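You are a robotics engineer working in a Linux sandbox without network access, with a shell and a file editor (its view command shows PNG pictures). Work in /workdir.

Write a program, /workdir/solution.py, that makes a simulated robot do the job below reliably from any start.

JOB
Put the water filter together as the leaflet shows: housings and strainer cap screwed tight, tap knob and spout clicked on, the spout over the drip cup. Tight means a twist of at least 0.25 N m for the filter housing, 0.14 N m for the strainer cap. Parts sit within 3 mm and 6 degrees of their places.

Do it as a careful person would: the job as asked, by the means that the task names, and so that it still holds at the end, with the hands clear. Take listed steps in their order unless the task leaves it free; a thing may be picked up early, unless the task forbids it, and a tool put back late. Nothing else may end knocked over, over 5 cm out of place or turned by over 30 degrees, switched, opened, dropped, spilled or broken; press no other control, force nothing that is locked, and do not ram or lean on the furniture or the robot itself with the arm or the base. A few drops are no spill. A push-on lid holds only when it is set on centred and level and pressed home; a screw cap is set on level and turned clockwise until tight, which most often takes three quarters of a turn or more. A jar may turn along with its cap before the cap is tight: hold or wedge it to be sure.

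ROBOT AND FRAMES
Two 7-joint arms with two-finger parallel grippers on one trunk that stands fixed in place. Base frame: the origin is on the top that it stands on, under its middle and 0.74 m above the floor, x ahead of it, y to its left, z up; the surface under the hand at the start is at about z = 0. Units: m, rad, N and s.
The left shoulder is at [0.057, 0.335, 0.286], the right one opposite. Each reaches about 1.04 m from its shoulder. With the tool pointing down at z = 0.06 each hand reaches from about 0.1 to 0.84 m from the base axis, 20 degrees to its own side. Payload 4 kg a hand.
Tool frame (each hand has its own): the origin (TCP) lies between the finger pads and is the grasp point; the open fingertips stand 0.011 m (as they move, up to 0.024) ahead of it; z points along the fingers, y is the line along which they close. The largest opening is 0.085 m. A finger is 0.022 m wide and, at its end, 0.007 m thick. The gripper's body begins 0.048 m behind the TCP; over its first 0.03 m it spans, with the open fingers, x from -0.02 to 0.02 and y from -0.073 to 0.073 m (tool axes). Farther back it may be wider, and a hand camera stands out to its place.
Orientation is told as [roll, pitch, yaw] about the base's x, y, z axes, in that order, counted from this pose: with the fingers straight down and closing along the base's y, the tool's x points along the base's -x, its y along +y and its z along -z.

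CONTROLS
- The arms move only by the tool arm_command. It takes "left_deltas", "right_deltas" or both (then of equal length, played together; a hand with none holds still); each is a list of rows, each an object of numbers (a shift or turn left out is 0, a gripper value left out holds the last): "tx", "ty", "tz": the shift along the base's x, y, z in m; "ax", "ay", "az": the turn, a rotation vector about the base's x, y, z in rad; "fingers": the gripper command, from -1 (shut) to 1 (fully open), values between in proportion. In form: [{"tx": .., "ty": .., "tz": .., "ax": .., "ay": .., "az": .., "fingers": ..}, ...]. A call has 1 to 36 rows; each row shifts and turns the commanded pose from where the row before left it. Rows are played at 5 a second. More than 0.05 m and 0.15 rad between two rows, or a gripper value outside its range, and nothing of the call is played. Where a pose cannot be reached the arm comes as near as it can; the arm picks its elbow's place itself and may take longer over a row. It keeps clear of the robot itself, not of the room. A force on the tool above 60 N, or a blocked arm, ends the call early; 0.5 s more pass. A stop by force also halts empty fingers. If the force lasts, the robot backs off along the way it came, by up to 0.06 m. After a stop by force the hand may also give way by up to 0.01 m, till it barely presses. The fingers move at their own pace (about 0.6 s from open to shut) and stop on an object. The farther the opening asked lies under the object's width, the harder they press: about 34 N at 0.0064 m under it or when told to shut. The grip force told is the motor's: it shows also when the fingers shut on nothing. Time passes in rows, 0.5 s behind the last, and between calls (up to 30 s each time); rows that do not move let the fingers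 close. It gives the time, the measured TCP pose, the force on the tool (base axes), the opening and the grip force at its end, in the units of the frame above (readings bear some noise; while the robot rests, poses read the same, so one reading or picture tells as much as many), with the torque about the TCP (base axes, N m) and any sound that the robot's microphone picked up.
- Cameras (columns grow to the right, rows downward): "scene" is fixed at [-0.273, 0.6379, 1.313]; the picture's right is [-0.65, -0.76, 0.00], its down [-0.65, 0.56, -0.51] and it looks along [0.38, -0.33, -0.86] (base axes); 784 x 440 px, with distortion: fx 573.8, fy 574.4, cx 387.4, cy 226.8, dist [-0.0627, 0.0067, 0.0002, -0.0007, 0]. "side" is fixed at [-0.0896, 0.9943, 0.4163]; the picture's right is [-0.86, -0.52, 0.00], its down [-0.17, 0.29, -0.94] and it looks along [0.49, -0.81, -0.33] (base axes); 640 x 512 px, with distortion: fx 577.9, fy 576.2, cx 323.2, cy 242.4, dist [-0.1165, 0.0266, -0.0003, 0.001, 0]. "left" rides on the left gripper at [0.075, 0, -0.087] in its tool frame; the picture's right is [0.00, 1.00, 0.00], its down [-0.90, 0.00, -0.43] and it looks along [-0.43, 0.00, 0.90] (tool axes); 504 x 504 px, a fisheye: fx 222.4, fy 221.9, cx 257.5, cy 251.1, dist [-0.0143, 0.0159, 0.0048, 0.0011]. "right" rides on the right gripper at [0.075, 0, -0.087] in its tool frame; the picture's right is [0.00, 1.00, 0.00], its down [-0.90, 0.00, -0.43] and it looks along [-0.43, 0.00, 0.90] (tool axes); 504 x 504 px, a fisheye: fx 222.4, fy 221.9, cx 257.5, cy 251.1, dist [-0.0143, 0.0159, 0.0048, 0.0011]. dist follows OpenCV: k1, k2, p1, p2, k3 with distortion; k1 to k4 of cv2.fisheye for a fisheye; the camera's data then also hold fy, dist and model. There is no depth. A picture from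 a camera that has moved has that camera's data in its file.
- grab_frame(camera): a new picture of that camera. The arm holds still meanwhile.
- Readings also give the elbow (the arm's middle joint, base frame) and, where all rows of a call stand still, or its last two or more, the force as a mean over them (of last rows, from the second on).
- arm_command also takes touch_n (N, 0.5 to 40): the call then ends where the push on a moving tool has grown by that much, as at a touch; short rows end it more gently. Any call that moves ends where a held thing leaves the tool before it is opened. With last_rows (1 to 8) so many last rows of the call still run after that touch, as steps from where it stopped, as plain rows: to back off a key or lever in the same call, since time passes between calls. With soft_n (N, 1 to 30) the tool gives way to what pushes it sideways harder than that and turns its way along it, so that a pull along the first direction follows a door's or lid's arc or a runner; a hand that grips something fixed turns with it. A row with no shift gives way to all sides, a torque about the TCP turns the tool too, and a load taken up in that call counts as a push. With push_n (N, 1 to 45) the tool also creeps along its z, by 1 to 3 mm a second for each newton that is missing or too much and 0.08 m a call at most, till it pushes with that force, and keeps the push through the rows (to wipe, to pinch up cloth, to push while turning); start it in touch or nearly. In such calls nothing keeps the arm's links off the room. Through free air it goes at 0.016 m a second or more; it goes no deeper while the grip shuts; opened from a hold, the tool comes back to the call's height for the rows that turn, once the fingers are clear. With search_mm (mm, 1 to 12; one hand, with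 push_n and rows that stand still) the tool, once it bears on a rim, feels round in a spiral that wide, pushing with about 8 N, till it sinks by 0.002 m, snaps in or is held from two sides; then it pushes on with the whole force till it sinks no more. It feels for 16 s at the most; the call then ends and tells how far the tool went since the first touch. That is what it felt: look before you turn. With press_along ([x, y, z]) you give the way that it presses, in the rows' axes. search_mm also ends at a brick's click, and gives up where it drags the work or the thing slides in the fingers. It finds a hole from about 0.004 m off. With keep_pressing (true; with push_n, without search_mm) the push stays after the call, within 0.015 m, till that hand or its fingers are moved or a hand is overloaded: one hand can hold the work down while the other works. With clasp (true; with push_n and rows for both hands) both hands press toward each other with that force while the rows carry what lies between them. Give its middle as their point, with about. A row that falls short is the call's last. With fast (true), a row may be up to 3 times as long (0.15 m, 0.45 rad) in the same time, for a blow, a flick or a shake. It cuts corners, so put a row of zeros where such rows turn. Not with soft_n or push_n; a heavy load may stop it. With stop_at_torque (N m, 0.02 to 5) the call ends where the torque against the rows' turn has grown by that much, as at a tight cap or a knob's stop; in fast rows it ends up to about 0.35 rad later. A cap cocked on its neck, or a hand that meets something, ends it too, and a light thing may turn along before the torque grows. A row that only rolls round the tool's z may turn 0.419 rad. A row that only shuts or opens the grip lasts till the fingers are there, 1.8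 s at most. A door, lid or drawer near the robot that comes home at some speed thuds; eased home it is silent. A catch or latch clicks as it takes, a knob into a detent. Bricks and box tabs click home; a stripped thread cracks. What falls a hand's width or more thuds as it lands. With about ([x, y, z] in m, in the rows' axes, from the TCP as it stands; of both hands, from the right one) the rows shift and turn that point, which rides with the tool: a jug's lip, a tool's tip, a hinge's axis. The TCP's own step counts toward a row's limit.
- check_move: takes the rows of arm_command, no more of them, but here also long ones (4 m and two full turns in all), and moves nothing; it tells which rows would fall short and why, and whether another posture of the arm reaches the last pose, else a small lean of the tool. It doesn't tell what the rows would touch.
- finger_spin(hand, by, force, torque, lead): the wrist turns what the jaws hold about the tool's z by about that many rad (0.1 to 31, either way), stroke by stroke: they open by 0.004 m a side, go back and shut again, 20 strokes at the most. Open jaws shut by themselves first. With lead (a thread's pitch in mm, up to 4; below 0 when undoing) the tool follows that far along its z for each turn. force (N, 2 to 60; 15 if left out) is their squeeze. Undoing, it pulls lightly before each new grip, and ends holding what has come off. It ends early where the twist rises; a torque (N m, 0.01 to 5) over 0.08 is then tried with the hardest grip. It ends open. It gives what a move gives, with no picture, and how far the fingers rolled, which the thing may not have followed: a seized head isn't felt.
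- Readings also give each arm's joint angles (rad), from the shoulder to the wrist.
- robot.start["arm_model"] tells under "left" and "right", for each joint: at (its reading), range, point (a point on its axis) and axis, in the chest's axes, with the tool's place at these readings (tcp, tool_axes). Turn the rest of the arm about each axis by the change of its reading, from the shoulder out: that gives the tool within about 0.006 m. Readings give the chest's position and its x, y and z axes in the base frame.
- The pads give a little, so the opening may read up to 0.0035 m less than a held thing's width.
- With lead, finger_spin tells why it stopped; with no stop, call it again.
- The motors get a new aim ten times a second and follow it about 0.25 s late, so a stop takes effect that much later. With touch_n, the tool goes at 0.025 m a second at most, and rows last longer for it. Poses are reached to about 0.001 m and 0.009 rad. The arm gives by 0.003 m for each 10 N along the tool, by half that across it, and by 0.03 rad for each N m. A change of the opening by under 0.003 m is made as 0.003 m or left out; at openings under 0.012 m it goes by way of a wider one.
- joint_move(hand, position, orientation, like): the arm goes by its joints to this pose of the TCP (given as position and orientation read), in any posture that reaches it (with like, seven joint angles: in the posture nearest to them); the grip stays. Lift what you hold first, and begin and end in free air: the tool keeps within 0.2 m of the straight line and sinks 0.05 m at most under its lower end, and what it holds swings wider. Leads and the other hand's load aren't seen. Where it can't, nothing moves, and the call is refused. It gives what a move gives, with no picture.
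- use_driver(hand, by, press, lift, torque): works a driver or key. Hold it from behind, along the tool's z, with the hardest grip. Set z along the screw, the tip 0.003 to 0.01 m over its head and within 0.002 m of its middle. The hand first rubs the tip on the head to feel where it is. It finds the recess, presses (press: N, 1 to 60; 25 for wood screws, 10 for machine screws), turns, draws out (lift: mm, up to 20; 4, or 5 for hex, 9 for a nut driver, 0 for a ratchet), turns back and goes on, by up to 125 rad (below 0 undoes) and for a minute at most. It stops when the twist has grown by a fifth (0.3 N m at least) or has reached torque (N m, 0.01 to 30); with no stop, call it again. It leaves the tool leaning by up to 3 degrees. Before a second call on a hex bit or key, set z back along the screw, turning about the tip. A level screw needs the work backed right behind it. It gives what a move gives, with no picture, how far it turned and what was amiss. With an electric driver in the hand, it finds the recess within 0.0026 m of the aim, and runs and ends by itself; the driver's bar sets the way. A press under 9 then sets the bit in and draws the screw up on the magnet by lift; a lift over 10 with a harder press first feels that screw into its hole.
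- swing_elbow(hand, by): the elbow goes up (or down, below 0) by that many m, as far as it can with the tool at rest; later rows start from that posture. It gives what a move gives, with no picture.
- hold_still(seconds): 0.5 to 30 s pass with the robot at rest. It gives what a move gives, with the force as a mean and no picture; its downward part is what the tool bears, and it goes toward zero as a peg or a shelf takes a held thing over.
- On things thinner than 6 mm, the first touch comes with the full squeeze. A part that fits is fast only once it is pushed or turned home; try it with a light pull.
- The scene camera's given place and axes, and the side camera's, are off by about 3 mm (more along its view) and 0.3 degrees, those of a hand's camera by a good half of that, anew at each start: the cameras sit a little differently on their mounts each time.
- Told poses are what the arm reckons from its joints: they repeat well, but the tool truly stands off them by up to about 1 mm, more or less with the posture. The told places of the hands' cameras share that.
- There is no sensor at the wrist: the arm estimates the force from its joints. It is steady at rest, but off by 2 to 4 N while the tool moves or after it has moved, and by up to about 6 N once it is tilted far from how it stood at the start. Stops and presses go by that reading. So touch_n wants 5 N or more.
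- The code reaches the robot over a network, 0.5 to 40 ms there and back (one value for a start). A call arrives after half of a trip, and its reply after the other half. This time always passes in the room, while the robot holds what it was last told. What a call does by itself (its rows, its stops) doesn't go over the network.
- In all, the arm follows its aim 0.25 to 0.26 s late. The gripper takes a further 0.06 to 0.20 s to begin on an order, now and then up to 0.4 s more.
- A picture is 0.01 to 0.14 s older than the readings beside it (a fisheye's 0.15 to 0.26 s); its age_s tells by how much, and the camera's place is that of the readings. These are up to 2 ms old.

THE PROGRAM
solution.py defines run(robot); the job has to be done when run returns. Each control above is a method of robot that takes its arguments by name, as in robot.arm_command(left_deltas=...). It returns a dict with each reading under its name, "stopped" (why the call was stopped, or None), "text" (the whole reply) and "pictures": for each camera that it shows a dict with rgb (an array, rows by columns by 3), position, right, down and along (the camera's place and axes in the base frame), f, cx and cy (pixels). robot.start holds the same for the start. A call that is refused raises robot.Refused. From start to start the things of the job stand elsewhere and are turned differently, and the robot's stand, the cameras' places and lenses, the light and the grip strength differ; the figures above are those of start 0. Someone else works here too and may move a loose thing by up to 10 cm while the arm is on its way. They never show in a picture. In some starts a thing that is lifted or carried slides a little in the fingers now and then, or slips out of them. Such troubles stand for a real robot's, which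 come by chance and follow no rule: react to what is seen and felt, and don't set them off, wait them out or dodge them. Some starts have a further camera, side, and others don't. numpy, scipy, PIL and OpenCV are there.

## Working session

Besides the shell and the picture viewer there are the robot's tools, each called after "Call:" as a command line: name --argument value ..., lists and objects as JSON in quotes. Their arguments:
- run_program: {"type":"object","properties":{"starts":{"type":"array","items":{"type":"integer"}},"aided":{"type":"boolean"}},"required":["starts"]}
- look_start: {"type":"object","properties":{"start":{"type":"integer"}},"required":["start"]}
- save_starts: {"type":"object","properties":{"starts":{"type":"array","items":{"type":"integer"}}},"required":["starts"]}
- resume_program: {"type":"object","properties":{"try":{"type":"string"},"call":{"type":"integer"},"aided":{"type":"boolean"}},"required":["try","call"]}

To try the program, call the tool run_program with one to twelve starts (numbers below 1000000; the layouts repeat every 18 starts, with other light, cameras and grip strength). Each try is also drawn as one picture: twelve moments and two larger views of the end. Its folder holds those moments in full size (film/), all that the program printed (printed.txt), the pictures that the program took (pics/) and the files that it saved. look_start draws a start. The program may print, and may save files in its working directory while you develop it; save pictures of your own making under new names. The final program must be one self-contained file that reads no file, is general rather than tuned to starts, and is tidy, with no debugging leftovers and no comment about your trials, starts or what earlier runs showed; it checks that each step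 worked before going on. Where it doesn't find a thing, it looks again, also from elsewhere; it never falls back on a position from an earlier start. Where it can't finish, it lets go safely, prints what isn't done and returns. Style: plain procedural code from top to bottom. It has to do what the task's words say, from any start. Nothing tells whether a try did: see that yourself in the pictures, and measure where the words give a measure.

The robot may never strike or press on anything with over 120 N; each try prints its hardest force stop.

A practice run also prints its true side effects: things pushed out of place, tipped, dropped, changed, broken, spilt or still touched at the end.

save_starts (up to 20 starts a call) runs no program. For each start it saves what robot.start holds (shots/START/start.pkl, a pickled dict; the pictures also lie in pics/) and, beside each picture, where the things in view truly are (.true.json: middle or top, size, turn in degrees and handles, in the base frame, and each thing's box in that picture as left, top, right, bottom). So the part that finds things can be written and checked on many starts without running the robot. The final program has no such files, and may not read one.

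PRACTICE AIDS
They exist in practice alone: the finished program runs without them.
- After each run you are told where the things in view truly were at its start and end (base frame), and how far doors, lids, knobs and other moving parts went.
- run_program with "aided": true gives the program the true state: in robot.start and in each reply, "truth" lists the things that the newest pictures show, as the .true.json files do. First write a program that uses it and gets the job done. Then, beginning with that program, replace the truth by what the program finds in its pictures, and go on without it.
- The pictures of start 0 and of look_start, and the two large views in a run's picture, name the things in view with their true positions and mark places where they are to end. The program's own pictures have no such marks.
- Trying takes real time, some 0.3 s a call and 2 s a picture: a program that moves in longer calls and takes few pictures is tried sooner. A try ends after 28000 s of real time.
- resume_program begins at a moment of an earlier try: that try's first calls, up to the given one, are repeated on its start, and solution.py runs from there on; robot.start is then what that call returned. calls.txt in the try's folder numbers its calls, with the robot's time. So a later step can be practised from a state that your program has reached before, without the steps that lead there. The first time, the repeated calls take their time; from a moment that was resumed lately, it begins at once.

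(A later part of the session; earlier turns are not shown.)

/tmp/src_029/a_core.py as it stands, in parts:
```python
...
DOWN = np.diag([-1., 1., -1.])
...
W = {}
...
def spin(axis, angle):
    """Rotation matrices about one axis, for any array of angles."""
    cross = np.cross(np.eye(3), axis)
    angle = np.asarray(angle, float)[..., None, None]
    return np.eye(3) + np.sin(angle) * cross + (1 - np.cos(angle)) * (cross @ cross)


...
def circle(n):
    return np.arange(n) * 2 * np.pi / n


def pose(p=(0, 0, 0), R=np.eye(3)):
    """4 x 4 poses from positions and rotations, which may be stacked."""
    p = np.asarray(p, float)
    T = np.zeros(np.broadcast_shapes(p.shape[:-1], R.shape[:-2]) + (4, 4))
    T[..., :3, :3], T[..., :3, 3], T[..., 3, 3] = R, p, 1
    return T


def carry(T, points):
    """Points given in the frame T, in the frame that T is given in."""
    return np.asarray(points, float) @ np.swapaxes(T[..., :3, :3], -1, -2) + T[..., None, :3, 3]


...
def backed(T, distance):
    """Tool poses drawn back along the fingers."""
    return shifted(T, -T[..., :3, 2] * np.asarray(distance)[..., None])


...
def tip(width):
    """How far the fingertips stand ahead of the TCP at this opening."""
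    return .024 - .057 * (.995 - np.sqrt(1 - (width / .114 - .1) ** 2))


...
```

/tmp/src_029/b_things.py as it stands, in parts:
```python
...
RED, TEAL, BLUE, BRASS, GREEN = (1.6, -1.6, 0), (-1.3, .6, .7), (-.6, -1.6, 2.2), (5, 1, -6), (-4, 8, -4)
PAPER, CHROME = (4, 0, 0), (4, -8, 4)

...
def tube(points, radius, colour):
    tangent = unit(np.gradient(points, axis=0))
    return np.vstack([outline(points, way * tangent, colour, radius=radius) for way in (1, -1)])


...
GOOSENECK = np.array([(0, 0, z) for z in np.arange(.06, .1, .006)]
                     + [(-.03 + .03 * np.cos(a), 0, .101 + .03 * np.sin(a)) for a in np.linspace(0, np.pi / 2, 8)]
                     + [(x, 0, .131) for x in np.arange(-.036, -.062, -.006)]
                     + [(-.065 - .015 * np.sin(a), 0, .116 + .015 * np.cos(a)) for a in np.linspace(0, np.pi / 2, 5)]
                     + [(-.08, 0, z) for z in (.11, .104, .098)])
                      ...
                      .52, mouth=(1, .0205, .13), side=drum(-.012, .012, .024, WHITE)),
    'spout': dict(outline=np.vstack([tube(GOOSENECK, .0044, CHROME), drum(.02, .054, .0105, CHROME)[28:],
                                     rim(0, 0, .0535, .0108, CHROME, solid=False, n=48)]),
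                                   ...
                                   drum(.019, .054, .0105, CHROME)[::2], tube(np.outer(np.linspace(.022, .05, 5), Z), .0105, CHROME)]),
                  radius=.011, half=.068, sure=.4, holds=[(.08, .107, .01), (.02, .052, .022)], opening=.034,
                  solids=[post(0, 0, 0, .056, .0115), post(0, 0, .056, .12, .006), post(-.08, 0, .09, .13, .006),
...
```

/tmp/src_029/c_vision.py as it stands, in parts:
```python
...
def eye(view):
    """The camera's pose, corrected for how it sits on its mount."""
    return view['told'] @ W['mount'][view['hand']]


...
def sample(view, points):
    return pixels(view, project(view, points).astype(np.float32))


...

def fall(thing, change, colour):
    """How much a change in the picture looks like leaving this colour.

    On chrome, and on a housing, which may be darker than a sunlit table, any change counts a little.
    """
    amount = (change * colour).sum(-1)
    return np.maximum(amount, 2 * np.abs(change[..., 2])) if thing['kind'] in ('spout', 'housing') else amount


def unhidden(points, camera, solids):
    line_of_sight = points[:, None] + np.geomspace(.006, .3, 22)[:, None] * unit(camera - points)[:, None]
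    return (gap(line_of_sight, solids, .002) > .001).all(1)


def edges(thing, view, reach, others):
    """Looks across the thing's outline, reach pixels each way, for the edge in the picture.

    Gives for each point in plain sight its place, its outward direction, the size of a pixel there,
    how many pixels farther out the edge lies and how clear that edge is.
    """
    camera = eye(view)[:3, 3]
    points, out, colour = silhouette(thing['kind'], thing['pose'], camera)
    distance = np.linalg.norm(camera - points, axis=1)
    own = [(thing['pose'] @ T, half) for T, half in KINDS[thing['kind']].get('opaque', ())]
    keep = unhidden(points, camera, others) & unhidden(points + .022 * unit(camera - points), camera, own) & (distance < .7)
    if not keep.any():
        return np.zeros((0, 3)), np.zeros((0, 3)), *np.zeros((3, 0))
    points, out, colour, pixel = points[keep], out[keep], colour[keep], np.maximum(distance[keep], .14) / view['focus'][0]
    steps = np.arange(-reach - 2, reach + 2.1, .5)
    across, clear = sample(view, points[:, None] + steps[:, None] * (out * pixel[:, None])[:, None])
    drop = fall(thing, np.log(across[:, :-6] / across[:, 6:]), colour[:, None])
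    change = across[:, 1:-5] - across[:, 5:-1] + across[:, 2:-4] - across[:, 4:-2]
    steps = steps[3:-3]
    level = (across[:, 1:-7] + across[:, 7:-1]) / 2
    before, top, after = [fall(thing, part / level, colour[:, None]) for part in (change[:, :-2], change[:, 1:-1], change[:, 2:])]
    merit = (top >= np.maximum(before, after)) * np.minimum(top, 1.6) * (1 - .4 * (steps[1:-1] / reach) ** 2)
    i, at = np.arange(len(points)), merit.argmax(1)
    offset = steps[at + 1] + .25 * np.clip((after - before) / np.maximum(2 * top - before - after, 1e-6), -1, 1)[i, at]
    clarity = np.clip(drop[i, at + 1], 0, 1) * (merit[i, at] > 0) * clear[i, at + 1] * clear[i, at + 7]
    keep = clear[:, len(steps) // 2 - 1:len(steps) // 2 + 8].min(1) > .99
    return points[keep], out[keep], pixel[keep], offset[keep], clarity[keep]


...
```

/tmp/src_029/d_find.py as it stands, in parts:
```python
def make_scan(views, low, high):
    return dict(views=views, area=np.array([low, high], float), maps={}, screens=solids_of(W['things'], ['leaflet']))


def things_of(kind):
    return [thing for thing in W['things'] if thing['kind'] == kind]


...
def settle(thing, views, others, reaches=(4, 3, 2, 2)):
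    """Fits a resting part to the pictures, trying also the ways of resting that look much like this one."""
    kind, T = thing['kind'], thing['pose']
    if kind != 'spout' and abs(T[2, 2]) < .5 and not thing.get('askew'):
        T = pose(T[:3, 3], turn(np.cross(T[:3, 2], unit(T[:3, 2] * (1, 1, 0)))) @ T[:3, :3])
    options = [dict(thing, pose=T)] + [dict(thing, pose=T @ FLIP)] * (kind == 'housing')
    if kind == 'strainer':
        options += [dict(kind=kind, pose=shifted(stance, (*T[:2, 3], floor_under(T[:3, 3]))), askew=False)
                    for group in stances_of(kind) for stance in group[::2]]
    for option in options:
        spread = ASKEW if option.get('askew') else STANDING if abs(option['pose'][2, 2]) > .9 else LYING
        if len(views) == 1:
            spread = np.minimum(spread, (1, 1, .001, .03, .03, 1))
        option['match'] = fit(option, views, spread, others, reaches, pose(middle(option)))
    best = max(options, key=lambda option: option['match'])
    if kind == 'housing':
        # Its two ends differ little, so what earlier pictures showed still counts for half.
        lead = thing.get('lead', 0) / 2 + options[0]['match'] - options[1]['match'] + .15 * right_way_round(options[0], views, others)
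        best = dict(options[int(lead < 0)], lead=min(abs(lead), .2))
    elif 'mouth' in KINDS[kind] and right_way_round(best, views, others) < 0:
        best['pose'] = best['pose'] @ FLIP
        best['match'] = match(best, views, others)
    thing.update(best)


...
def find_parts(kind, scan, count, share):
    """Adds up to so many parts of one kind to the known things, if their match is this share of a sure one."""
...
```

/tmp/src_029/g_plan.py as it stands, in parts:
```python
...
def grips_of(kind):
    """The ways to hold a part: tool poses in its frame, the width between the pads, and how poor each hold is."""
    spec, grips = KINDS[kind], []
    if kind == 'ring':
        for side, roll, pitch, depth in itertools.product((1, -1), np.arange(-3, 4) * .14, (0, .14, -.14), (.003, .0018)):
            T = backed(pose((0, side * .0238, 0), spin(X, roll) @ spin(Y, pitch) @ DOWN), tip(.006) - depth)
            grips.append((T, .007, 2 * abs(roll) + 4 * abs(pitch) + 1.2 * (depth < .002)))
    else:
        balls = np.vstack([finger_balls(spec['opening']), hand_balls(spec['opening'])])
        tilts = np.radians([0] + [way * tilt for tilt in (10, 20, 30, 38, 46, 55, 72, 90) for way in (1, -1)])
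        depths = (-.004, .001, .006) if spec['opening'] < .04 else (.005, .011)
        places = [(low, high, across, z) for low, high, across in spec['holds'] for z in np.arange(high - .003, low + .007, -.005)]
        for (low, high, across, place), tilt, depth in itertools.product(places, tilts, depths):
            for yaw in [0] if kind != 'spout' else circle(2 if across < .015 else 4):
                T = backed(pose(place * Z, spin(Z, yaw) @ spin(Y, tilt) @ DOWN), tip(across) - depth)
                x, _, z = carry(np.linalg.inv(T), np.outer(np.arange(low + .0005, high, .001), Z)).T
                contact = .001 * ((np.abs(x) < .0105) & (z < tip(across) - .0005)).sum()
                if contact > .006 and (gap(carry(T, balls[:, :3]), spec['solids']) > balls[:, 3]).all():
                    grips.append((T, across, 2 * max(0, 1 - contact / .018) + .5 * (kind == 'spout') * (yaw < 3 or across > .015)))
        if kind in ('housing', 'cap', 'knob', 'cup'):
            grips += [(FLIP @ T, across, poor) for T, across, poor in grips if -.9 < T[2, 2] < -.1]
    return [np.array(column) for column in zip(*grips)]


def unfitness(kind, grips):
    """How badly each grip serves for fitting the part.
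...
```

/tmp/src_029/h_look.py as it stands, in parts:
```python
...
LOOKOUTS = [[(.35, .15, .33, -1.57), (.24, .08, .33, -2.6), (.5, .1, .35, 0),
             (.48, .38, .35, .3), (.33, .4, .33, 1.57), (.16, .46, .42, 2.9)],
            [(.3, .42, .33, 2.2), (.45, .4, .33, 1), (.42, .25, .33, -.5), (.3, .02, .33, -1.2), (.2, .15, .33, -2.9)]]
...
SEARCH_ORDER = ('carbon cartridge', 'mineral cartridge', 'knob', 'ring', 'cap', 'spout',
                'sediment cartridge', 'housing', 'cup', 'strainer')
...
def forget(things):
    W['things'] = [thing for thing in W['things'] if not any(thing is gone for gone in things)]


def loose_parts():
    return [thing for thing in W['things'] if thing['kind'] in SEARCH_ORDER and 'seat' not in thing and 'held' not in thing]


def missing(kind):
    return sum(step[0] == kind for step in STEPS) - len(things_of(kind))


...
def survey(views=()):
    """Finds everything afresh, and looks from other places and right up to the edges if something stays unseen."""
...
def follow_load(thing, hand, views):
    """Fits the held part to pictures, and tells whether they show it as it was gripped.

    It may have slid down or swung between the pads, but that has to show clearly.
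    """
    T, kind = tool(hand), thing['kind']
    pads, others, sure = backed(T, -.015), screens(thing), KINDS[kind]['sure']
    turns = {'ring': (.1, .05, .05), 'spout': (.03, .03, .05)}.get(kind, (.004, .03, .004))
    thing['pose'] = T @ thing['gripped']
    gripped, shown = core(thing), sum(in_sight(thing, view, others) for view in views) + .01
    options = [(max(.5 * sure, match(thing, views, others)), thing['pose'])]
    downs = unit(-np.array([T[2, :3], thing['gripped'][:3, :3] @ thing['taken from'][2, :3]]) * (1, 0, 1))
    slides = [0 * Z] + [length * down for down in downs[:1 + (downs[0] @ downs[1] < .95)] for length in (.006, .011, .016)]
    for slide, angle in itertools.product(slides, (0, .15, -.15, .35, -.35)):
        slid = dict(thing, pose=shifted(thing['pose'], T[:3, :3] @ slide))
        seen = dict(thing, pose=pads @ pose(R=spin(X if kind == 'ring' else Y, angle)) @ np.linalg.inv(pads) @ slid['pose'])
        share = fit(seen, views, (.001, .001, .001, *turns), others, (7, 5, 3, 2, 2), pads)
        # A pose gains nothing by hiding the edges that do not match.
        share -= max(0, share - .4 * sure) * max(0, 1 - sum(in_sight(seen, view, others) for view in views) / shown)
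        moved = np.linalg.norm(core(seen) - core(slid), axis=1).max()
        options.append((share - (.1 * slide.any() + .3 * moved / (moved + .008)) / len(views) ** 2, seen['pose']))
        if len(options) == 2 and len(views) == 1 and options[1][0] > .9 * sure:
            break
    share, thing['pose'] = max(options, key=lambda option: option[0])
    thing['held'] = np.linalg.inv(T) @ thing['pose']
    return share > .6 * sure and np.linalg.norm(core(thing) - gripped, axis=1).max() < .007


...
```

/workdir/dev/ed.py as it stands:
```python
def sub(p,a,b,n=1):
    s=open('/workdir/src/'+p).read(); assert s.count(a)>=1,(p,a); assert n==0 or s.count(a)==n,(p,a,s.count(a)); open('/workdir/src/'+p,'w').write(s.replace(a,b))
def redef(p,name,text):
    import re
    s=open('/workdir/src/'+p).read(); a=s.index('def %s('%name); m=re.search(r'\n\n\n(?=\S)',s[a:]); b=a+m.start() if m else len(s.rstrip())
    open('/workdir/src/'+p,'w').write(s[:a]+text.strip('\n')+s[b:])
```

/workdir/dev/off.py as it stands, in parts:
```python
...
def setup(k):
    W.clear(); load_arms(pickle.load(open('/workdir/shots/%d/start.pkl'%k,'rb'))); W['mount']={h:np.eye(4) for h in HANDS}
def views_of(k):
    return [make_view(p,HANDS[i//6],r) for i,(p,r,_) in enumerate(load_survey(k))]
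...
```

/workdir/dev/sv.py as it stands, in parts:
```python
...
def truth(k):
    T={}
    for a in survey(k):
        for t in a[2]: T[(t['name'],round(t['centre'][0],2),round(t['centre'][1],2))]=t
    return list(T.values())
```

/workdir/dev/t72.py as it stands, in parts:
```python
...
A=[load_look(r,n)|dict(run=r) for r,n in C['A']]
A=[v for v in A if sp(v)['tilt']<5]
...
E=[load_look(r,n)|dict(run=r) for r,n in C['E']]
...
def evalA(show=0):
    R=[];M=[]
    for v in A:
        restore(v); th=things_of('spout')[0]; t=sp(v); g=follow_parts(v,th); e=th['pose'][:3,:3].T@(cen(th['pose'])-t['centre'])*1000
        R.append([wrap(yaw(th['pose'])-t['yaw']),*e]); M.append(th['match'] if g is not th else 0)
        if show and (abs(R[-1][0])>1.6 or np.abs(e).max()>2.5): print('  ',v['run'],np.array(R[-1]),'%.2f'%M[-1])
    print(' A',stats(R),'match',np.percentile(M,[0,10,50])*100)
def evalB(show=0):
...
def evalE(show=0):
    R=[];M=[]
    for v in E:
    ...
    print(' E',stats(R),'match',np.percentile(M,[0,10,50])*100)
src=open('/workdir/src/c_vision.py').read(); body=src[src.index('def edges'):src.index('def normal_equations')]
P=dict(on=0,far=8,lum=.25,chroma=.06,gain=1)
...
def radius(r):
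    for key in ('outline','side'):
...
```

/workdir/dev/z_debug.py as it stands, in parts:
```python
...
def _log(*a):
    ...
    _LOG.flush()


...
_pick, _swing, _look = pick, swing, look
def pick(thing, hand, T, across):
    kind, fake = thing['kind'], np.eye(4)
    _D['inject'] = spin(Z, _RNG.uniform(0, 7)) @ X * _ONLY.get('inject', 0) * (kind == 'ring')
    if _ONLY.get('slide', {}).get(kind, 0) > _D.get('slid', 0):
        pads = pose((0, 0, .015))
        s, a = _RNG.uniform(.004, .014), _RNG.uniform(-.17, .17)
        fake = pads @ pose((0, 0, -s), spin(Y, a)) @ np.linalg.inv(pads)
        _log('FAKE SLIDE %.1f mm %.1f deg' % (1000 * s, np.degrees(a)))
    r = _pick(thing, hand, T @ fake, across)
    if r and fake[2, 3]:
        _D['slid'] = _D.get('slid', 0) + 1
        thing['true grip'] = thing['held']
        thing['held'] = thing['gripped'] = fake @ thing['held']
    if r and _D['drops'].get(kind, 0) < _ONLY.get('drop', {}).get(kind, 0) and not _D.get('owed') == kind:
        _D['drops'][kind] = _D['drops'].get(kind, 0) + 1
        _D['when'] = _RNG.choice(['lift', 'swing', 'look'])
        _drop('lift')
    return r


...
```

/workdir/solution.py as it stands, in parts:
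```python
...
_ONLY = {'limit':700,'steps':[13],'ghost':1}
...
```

```bash
cd /workdir; cat > /tmp/e2.py <<'E'
exec(open('/workdir/dev/ed.py').read())
sub('d_find.py',"""    if kind == 'strainer':
        options +=""","""    if kind == 'spout' and T[2, 2] > .9 and len(views) == 1:
        options += [dict(thing, pose=T @ pose(R=R)) for R in spin(Z, (-.24, -.16, -.08, .08, .16, .24))]
    if kind == 'strainer':
        options +=""")
sub('h_look.py',"""    turns = {'ring': (.1, .05, .05), 'spout': (.03, .03, .05)}.get(kind, (.004, .03, .004))
""","""    turns = (.1, .05, .05) if kind == 'ring' else (.004, .03, .004)
""")
E
python /tmp/e2.py; cat > dev/t73.py <<'E'
exec(open('/workdir/dev/t72.py').read())
radius(.005); P['on']=1
def stats(x): x=np.array(x); return 'mean %s mad %s p90 %s max %s'%(np.median(x,0),np.median(np.abs(x-np.median(x,0)),0)*1.48,np.percentile(np.abs(x),90,axis=0),np.abs(x).max(0))
A[:]=A[::2]; E[:]=E[::2]
for far,lum,chroma,gain in ((8,.25,.06,1),(6,.25,.06,1),(8,.15,.04,1),(8,.4,.06,1.3),(8,.25,.1,1.3),(8,.4,.1,1.6)):
    P.update(far=far,lum=lum,chroma=chroma,gain=gain); print(P); evalA(); evalB(); evalE()
E
time python dev/t73.py
```

```text
{'on': 1, 'far': 8, 'lum': 0.25, 'chroma': 0.06, 'gain': 1}
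 A mean [ 0.3  0.1  0.1 -0.1] mad [0.3 0.9 0.8 0.1] p90 [0.7 1.4 1.5 0.3] max [3.1 3.3 2.3 0.4] match [ 0.  31.2 36.6]
 B mean [ 0.3 -0.3 -0.5 -0.2 -0.8  0.   0.   0. ] mad [1.6 0.8 1.  1.2 1.1 0.  0.  0. ] p90 [2.3 1.5 1.6 2.  2.3 5.1 0.6 3.4] max [5.8 4.7 6.2 5.2 3.1 9.2 1.3 7.8] match [37.2 23.3]
 E mean [ 0.3  0.7 -0.4  2.2] mad [0.6 1.  1.1 0.2] p90 [1.9 1.8 1.6 2.7] max [ 3.  10.4  2.4 45.3] match [19.8 28.9 34.3]
{'on': 1, 'far': 6, 'lum': 0.25, 'chroma': 0.06, 'gain': 1}
 A mean [ 0.4  0.1  0.1 -0.1] mad [0.4 0.8 1.  0.1] p90 [0.8 1.4 1.5 0.3] max [3.1 3.3 2.3 0.4] match [ 0.  34.2 39.2]
 B mean [ 0.3 -0.6 -0.5 -0.2 -1.   0.   0.   0. ] mad [1.6 1.  0.9 1.  1.1 0.  0.  0. ] p90 [2.3 1.4 1.7 1.7 2.7 5.  0.5 3.4] max [ 5.8  4.7  4.7  5.2 16.2  8.5  1.3  7.8] match [36.7 26. ]
 E mean [ 0.2  0.8 -0.3  2.2] mad [0.5 0.9 1.1 0.2] p90 [1.8 1.8 1.6 2.7] max [ 3.4  9.8  2.5 45.3] match [20.8 30.7 36.4]
{'on': 1, 'far': 8, 'lum': 0.15, 'chroma': 0.04, 'gain': 1}
 A mean [-0.  -0.2  0.2 -0. ] mad [0.3 1.  1.  0.1] p90 [0.6 1.8 1.9 0.3] max [15.   3.3  6.6  0.4] match [ 0.  25.7 30.9]
 B mean [ 0.3 -0.5 -0.3 -0.3 -0.8  0.   0.   0. ] mad [1.6 1.  1.2 1.  1.3 0.  0.  0. ] p90 [2.3 2.3 1.6 1.9 2.8 6.6 0.5 7.8] max [ 5.8  4.7  6.2  5.2 10.5 10.9  1.3 11.2] match [34.3 19.9]
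 E mean [ 0.2  0.7 -0.4  2.2] mad [0.5 1.  1.  0.2] p90 [1.6 1.7 1.5 2.7] max [ 2.6 10.1  2.4 45.3] match [20.  29.3 34.9]
{'on': 1, 'far': 8, 'lum': 0.4, 'chroma': 0.06, 'gain': 1.3}
 A mean [ 0.3  0.3 -0.1 -0.1] mad [0.4 0.9 1.  0.1] p90 [0.8 1.3 1.4 0.3] max [3.1 3.3 2.7 0.4] match [ 0.  39.8 47.6]
 B mean [ 0.3 -0.2 -0.8 -0.3 -1.6  0.   0.   0. ] mad [1.6 0.7 0.9 1.2 1.3 0.  0.  0. ] p90 [2.2 1.2 1.7 1.9 3.4 2.1 1.1 2.5] max [5.8 1.5 3.3 3.9 5.2 9.  1.5 3.5] match [46.1 28.2]
 E mean [ 0.2  0.9 -0.4  2.1] mad [0.5 1.  1.2 0.2] p90 [1.6 1.9 1.6 2.6] max [ 3.4 11.7  2.4 45.2] match [23.8 36.8 41.1]
{'on': 1, 'far': 8, 'lum': 0.25, 'chroma': 0.1, 'gain': 1.3}
 A mean [ 0.4 -0.   0.2 -0.1] mad [0.4 0.9 0.8 0.1] p90 [0.7 1.5 1.6 0.3] max [3.1 3.3 2.3 0.4] match [ 0.  40.9 47.6]
 B mean [ 0.2  0.1 -0.6 -0.4 -1.5  0.   0.   0. ] mad [1.6 0.8 0.9 1.  1.1 0.  0.  0. ] p90 [2.2 1.2 1.6 1.8 2.6 3.1 1.2 2.3] max [5.8 1.9 3.2 3.8 5.4 9.2 1.4 3.2] match [45.3 30. ]
 E mean [ 0.4  0.7 -0.4  2.2] mad [0.6 1.1 0.9 0.2] p90 [1.8 1.7 1.8 2.7] max [ 3.9  9.8  2.9 45.3] match [25.6 37.9 43. ]
{'on': 1, 'far': 8, 'lum': 0.4, 'chroma': 0.1, 'gain': 1.6}
 A mean [ 0.4  0.1  0.1 -0.1] mad [0.4 1.  0.7 0.1] p90 [0.9 1.4 1.5 0.3] max [4.9 3.8 2.3 0.4] match [24.1 46.7 53.9]
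 B mean [ 0.3 -0.  -0.6 -0.3 -1.3  0.   0.   0. ] mad [1.6 0.7 0.7 1.  0.9 0.  0.  0. ] p90 [2.2 1.4 1.6 2.1 2.6 2.6 1.1 2.6] max [5.8 2.5 3.1 3.9 5.2 9.8 1.6 3.2] match [50.1 34.2]
 E mean [ 0.3  0.8 -0.4  2.1] mad [0.4 1.  1.  0.2] p90 [1.8 1.7 1.9 2.6] max [ 4.  11.3  2.9 45.2] match [26.5 38.6 43.8]
real	1m41.260s
user	1m41.264s
sys	0m0.120s
```

```bash
cd /workdir; cp -r src /tmp/src_031; cat > /tmp/e3.py <<'E'
exec(open('/workdir/dev/ed.py').read())
redef('c_vision.py','fall','''def fall(thing, change, colour):
    """How much a change in the picture looks like leaving this colour.

    On a housing, which may be darker than a sunlit table, any change counts a little.
    """
    amount = (change * colour).sum(-1)
    return np.maximum(amount, 2 * np.abs(change[..., 2])) if thing['kind'] == 'housing' else amount


def against(colours, ground):
    """Chrome has no colour of its own, so it is drawn in grey, the lighter the more it differs from the ground beside it."""
    change = np.log(colours / ground)
    level = change.mean(-1, keepdims=True)
    difference = np.hypot(level / .4, np.linalg.norm(change - level, axis=-1, keepdims=True) / .1)
    return np.full(3, 100) + 17 * np.tanh(difference)
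''')
sub('c_vision.py',"""    steps = np.arange(-reach - 2, reach + 2.1, .5)
    across, clear = sample(view, points[:, None] + steps[:, None] * (out * pixel[:, None])[:, None])
""","""    steps, stride = np.arange(-reach - 2, reach + 2.1, .5), (out * pixel[:, None])[:, None]
    across, clear = sample(view, points[:, None] + steps[:, None] * stride)
    if thing['kind'] == 'spout':
        across = against(across, sample(view, points[:, None] + 8.5 * stride)[0])
""")
sub('b_things.py',"PAPER, CHROME = (4, 0, 0), (4, -8, 4)","PAPER, CHROME = (4, 0, 0), (0, 10, 0)")
s=open('/workdir/src/b_things.py').read().replace('tube(GOOSENECK, .0044','tube(GOOSENECK, .005'); open('/workdir/src/b_things.py','w').write(s)
E
python /tmp/e3.py; cat > dev/t76.py <<'E'
# spout in the recorded surveys: true match, and the best false match when the true place is blocked
__name__='x'; exec(open('/workdir/dev/off.py').read())
np.set_printoptions(precision=1,suppress=True,linewidth=200)
LOOKOUTS[1]=[]; wrap=lambda a:(a+180)%360-180
for k in [int(a) for a in sys.argv[1:]] or range(18):
    setup(k); V=views_of(k); it=iter(V); W.update(things=[],gone=[],hand='left',table=None)
    width=lambda h:0; travel=lambda h,T:True; look=lambda h:next(it)
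    t0=time.time(); survey(); t=[x for x in truth(k) if x['name']=='spout'][0]; s='#%d %.0fs missing %s'%(k,time.time()-t0,[kd for kd in SEARCH_ORDER if missing(kd)])
    for th in things_of('spout'):
        T=th['pose']; s+=' err %s yaw %.1f m%.2f'%((carry(T,[(-.0385,0,.0686)])[0]-t['centre'])*1000,wrap(np.degrees(np.arctan2(T[1,0],T[0,0]))-90-t['yaw']),th['match'])
        forget([p for p in loose_parts() if p['kind'] in SEARCH_ORDER[6:]])
        f=find_parts('spout',make_scan(V,W['table'][0]+.025,W['table'][1]-.025),1,.3)
        s+=' false '+' '.join('%s m%.2f'%(x['pose'][:3,3]*1000,x['match']) for x in f)
    print(s,flush=True)
E
time python dev/t76.py
```

```text
#0 31s missing [] err [-1.3  1.8 -0.3] yaw 0.5 m0.31 false [169.4 511.2  -0.1] m0.32
#1 25s missing [] err [-0.6  0.3 -0.3] yaw 1.0 m0.48 false [ 167.7 -133.4   -0.1] m0.27
#2 23s missing [] err [1.2 1.3 0. ] yaw 1.2 m0.40 false [225.7  12.1  -0.1] m0.30
#3 29s missing [] err [-0.1  0.5 -0. ] yaw 1.0 m0.38 false [ 355.6 -658.5   -0. ] m0.26
#4 30s missing [] err [1.4 1.2 0.1] yaw 2.7 m0.39 false [ 369.3 -493.9    3.9] m0.29
#5 28s missing [] err [-0.1  1.8  0.2] yaw 1.2 m0.33 false [199.5 -75.3  -0.1] m0.26
#6 27s missing [] err [-2.2  0.5  0.1] yaw 1.0 m0.37 false [328.5 -36.1   0. ] m0.25
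#7 23s missing [] err [ 1.4 -1.1 -0.1] yaw 2.1 m0.42 false [ 73.8 104.3   0. ] m0.29
#8 22s missing [] err [-3.1 -0.   0.2] yaw 0.1 m0.40 false [354.4 416.9  -0.1] m0.24
#9 22s missing [] err [-1.  -0.3 -0.1] yaw 1.0 m0.41 false [179.1  -8.9  -0.1] m0.34
#10 29s missing [] err [1.2 2.1 0.1] yaw 1.4 m0.32 false [ 432.2 -502.3    4. ] m0.24
#11 23s missing [] err [0.5 0.5 0.1] yaw 1.3 m0.40 false [203.  165.   14.6] m0.22
#12 28s missing [] err [-1.4  1.   0. ] yaw 0.8 m0.34 false [539.7 130.7  -0.1] m0.26
#13 28s missing [] err [-1.2  0.6  0.1] yaw 1.5 m0.35 false [  95.4 -124.7   -0. ] m0.27
#14 29s missing [] err [0.9 1.3 0.1] yaw 0.7 m0.35 false [ 408.5 -595.8    4. ] m0.24
#15 28s missing [] err [0.1 0.5 0. ] yaw 0.6 m0.36 false [202.2 166.3  14.8] m0.21
#16 28s missing [] err [-0.1  1.1  0.2] yaw 1.8 m0.36 false [ 480.3 -533.4   -0. ] m0.28
#17 28s missing [] err [-285.3  604.3   -3.8] yaw 127.4 m0.36 false [ 393.2 -577.6    3.9] m0.32
real	9m4.187s
user	9m6.746s
sys	0m3.582s
```

```bash
cd /workdir; cat > /tmp/e4.py <<'E'
exec(open('/workdir/dev/ed.py').read())
redef('c_vision.py','fall','''def fall(thing, change, colour):
    """How much a change in the picture looks like leaving this colour.

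    On chrome, and on a housing, which may be darker than a sunlit table, any change counts a little.
    """
    amount = (change * colour).sum(-1)
    return np.maximum(amount, 2 * np.abs(change[..., 2])) if thing['kind'] in ('spout', 'housing') else amount
''')
redef('c_vision.py','against','''def against(colours, ground):
    """Repaints chrome seen from close by, whose streaks would pass for edges, by how much it differs from the ground."""
    change = np.log(colours / ground)
    level = change.mean(-1, keepdims=True)
    difference = np.hypot(level / .4, np.linalg.norm(change - level, axis=-1, keepdims=True) / .1)
    return np.exp(-.2 * np.tanh(difference) * Y)
''')
sub('c_vision.py',"    if thing['kind'] == 'spout':\n        across =","    if thing['kind'] == 'spout' and distance.min() < .28:\n        across =")
sub('b_things.py',"PAPER, CHROME = (4, 0, 0), (0, 10, 0)","PAPER, CHROME = (4, 0, 0), (4, -8, 4)")
s=open('/workdir/src/b_things.py').read().replace('tube(GOOSENECK, .005','tube(GOOSENECK, .0047'); open('/workdir/src/b_things.py','w').write(s)
E
python /tmp/e4.py; (python dev/t76.py 0 1 2 3 4 5 6 7 8 > /tmp/o1.txt &  python dev/t76.py 9 10 11 12 13 14 15 16 17 > /tmp/o2.txt; wait); cat /tmp/o1.txt /tmp/o2.txt; grep -n "def \|^class" src/c_vision.py | head -30
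```

```text
#0 23s missing [] err [-1.4  1.8 -0.4] yaw 0.5 m0.47 false [164.7 512.3  -0.1] m0.31
#1 23s missing [] err [-1.1  0.  -0.2] yaw 0.3 m0.47 false [ 168.4 -132.4   -0.1] m0.33
#2 23s missing [] err [ 0.   0.9 -0. ] yaw 0.8 m0.53 false [224.4  12.6  -0.1] m0.34
#3 23s missing [] err [-1.4  0.1 -0. ] yaw -0.0 m0.46 false [ 271.  -639.5   -0.1] m0.31
#4 23s missing [] err [1.1 0.3 0. ] yaw 1.8 m0.47 false [ 368.8 -494.4    3.9] m0.33
#5 23s missing [] err [-0.9  1.5  0. ] yaw 0.7 m0.51 false [ 438.7 -525.8    4. ] m0.29
#6 23s missing [] err [-2.6  0.  -0. ] yaw 0.5 m0.51 false [328.3 -36.5   0. ] m0.30
#7 23s missing [] err [ 0.9 -1.1 -0.1] yaw 2.0 m0.43 false [ 74.  104.2  -0. ] m0.33
#8 23s missing [] err [-2.2 -0.1 -0.2] yaw 1.1 m0.49 false [354.7 416.5  -0.1] m0.34
#9 22s missing [] err [-2.5 -0.5 -0.1] yaw 0.6 m0.51 false [179.5  -9.2  -0.1] m0.35
#10 23s missing [] err [ 0.8  1.9 -0. ] yaw 0.9 m0.50 false [ 436.3 -500.9    3.9] m0.28
#11 23s missing [] err [-0.6  0.2 -0.1] yaw 0.6 m0.52 false [380.  252.3   3.9] m0.29
#12 22s missing [] err [-2.2  0.7 -0. ] yaw 1.3 m0.45 false [541.1 130.3  -0.1] m0.31
#13 22s missing [] err [-1.2  0.3 -0. ] yaw 0.9 m0.49 false [406.7 294.9  -0. ] m0.30
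#14 22s missing [] err [0.3 1.3 0. ] yaw 0.2 m0.47 false [ 408.  -596.6    3.9] m0.32
#15 22s missing [] err [-2.5  0.7  0.2] yaw 1.5 m0.45 false [294.3 222.1   3.9] m0.34
#16 23s missing [] err [-0.2  0.5 -0. ] yaw 0.5 m0.52 false [ 477.6 -531.9   -0.1] m0.34
#17 23s missing [] err [-1.  -0.1  0. ] yaw 1.3 m0.42 false [159.6 108.7  14.4] m0.29
3:def eye(view):
8:def project(view, points):
17:def make_view(picture, hand, readings):
39:def blot(mask, view, points):
46:def pixels(view, where):
52:def sample(view, points):
56:def guise(kind, T, camera):
66:def silhouette(kind, T, camera):
78:def fall(thing, change, colour):
87:def against(colours, ground):
95:def unhidden(points, camera, solids):
100:def edges(thing, view, reach, others):
131:def normal_equations(thing, view, reach, others, centre):
143:def fit(thing, views, spread, others=(), reaches=(5, 4, 3, 2, 2), frame=None):
160:def match(thing, views, others=()):
171:def in_sight(thing, view, others):
176:def right_way_round(thing, views, others):
192:def calibrate(thing, spread, views, others):
221:def top_view(scan, height, cell):
245:def ridges(flat):
251:def candidates(kind, stances, scan, cell, count, taken=()):
```

```bash
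cd /workdir; cat > /tmp/e5.py <<'E'
exec(open('/workdir/dev/ed.py').read())
sub('b_things.py',"holds=[(.08, .107, .01), (.02, .052, .022)]","holds=[(.088, .111, .01), (.02, .052, .022)]")
sub('g_plan.py',"""            for yaw in [0] if kind != 'spout' else circle(2 if across < .015 else 4):
                T = backed(pose(place * Z, spin(Z, yaw) @ spin(Y, tilt) @ DOWN), tip(across) - depth)
""","""            # On the spout's neck the pads reach into the bend, which keeps it from turning between them.
            neck = kind == 'spout' and across < .015
            for yaw in circle(2 if neck else 4 if kind == 'spout' else 1):
                T = backed(pose((-.007 * neck, 0, place), spin(Z, yaw) @ spin(Y, tilt) @ DOWN), tip(across) - depth)
""")
sub('g_plan.py',".5 * (kind == 'spout') * (yaw < 3 or across > .015)",".5 * (kind == 'spout') * (yaw < 3 or not neck)")
E
python /tmp/e5.py; python - <<'E'
__name__='y'; exec(open('/workdir/dev/off.py').read())
np.set_printoptions(precision=1,suppress=True,linewidth=200)
G,w,p=grips_of('spout'); u=unfitness('spout',G); print(len(G),(w<.015).sum())
for i in np.argsort(p+u)[:22]:
    T=G[i]; L=carry(np.linalg.inv(T),np.array([np.interp(np.linspace(0,len(GOOSENECK)-1,400),np.arange(len(GOOSENECK)),GOOSENECK[:,j]) for j in range(3)]).T)
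    ins=(np.abs(L[:,0])<.011)&(L[:,2]<.024)&(L[:,2]>-.0135); P=carry(T,L[ins])
    print(w[i],backed(T,-.024)[:3,3]*1000,'tilt %.0f'%np.degrees(np.arcsin(T[0,2])),'cam x %.0f'%T[0,0],'poor %.2f unfit %.2f'%(p[i],u[i]),'lever %.0f'%(1000*np.ptp(P[:,0])) if len(P) else '')
E
python - <<'E'
s=open('/workdir/dev/z_debug.py').read()
s=s.replace('''    r = _pick(thing, hand, T @ fake, across)
''','''    if kind == 'spout' and _ONLY.get('twist'):
        a = _ONLY['twist'] * (1 if _START % 2 else -1)
        fake = np.linalg.inv(T) @ thing['pose'] @ pose(R=spin(Z, a)) @ np.linalg.inv(thing['pose']) @ T
        _log('FAKE TWIST %.1f deg' % np.degrees(a))
    r = _pick(thing, hand, T @ fake, across)
''').replace("if r and fake[2, 3]:","if r and not np.allclose(fake, np.eye(4)):")
open('/workdir/dev/z_debug.py','w').write(s)
E
dev/build.sh "{'limit':600,'steps':[13],'ghost':1,'twist':.09}"
```

```text
640 164
0.01 [-7.   0.  92.3] tilt 0 cam x 1 poor 0.00 unfit 0.00 lever 18
0.01 [-8.   0.  92.4] tilt -10 cam x 1 poor 0.00 unfit 0.11 lever 13
0.01 [-6.  -0.  92.4] tilt 10 cam x 1 poor 0.11 unfit 0.11 lever 18
0.01 [-9.   0.  92.6] tilt -20 cam x 1 poor 0.00 unfit 0.42 lever 10
0.01 [-8.   0.  97.4] tilt -10 cam x 1 poor 0.33 unfit 0.11 lever 14
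0.01 [-7.1  0.  97.3] tilt -10 cam x 1 poor 0.33 unfit 0.11 lever 13
0.01 [-7.   0.  97.3] tilt 0 cam x 1 poor 0.44 unfit 0.00 lever 18
0.01 [-7.   0.  97.3] tilt 0 cam x 1 poor 0.44 unfit 0.00 lever 18
0.01 [-7.   0.  92.3] tilt 0 cam x -1 poor 0.50 unfit 0.00 lever 18
0.01 [-8.   0.  92.4] tilt -10 cam x -1 poor 0.50 unfit 0.11 lever 13
0.01 [-7.2  0.  97.3] tilt -20 cam x 1 poor 0.22 unfit 0.42 lever 10
0.01 [-9.   0.  97.6] tilt -20 cam x 1 poor 0.22 unfit 0.42 lever 11
0.01 [-6.   0.  92.4] tilt 10 cam x -1 poor 0.61 unfit 0.11 lever 18
0.01 [-6.9 -0.  97.3] tilt 10 cam x 1 poor 0.67 unfit 0.11 lever 24
0.01 [-6.  -0.  97.4] tilt 10 cam x 1 poor 0.67 unfit 0.11 lever 23
0.01 [-5.  -0.  92.6] tilt 20 cam x 1 poor 0.44 unfit 0.42 lever 17
0.022 [-0.  -2.  33.4] tilt -0 cam x -0 poor 0.50 unfit 0.42 lever 0
0.022 [ 0.   2.  33.4] tilt 0 cam x 0 poor 0.50 unfit 0.42 lever 0
0.022 [-2.   0.  33.4] tilt -20 cam x -1 poor 0.50 unfit 0.42 lever 0
0.022 [ 0.   2.  33.4] tilt 0 cam x -0 poor 0.50 unfit 0.42 lever 0
0.01 [-9.   0.  92.6] tilt -20 cam x -1 poor 0.50 unfit 0.42 lever 10
0.022 [ 0.   0.3 28.1] tilt 0 cam x 0 poor 0.50 unfit 0.42 lever 0
2106 lines
```

```bash
cd /workdir && ls && tail -5 solution.py && wc -l src/*
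```

```text
dev
pics
runs
shots
solution.py
src
start0
        print('debug time limit')
    except Exception:
        _log(traceback.format_exc())
        print(traceback.format_exc()[-600:])
    print('sim %.0f s, cpu %.0f s, %d MB, %d calls' % (W['now']['time'], time.process_time(), resource.getrusage(resource.RUSAGE_SELF).ru_maxrss / 1024, _D['n']))
  200 src/a_core.py
  153 src/b_things.py
  281 src/c_vision.py
  208 src/d_find.py
  189 src/e_move.py
  210 src/g_plan.py
  233 src/h_look.py
  398 src/j_job.py
 1872 total
```

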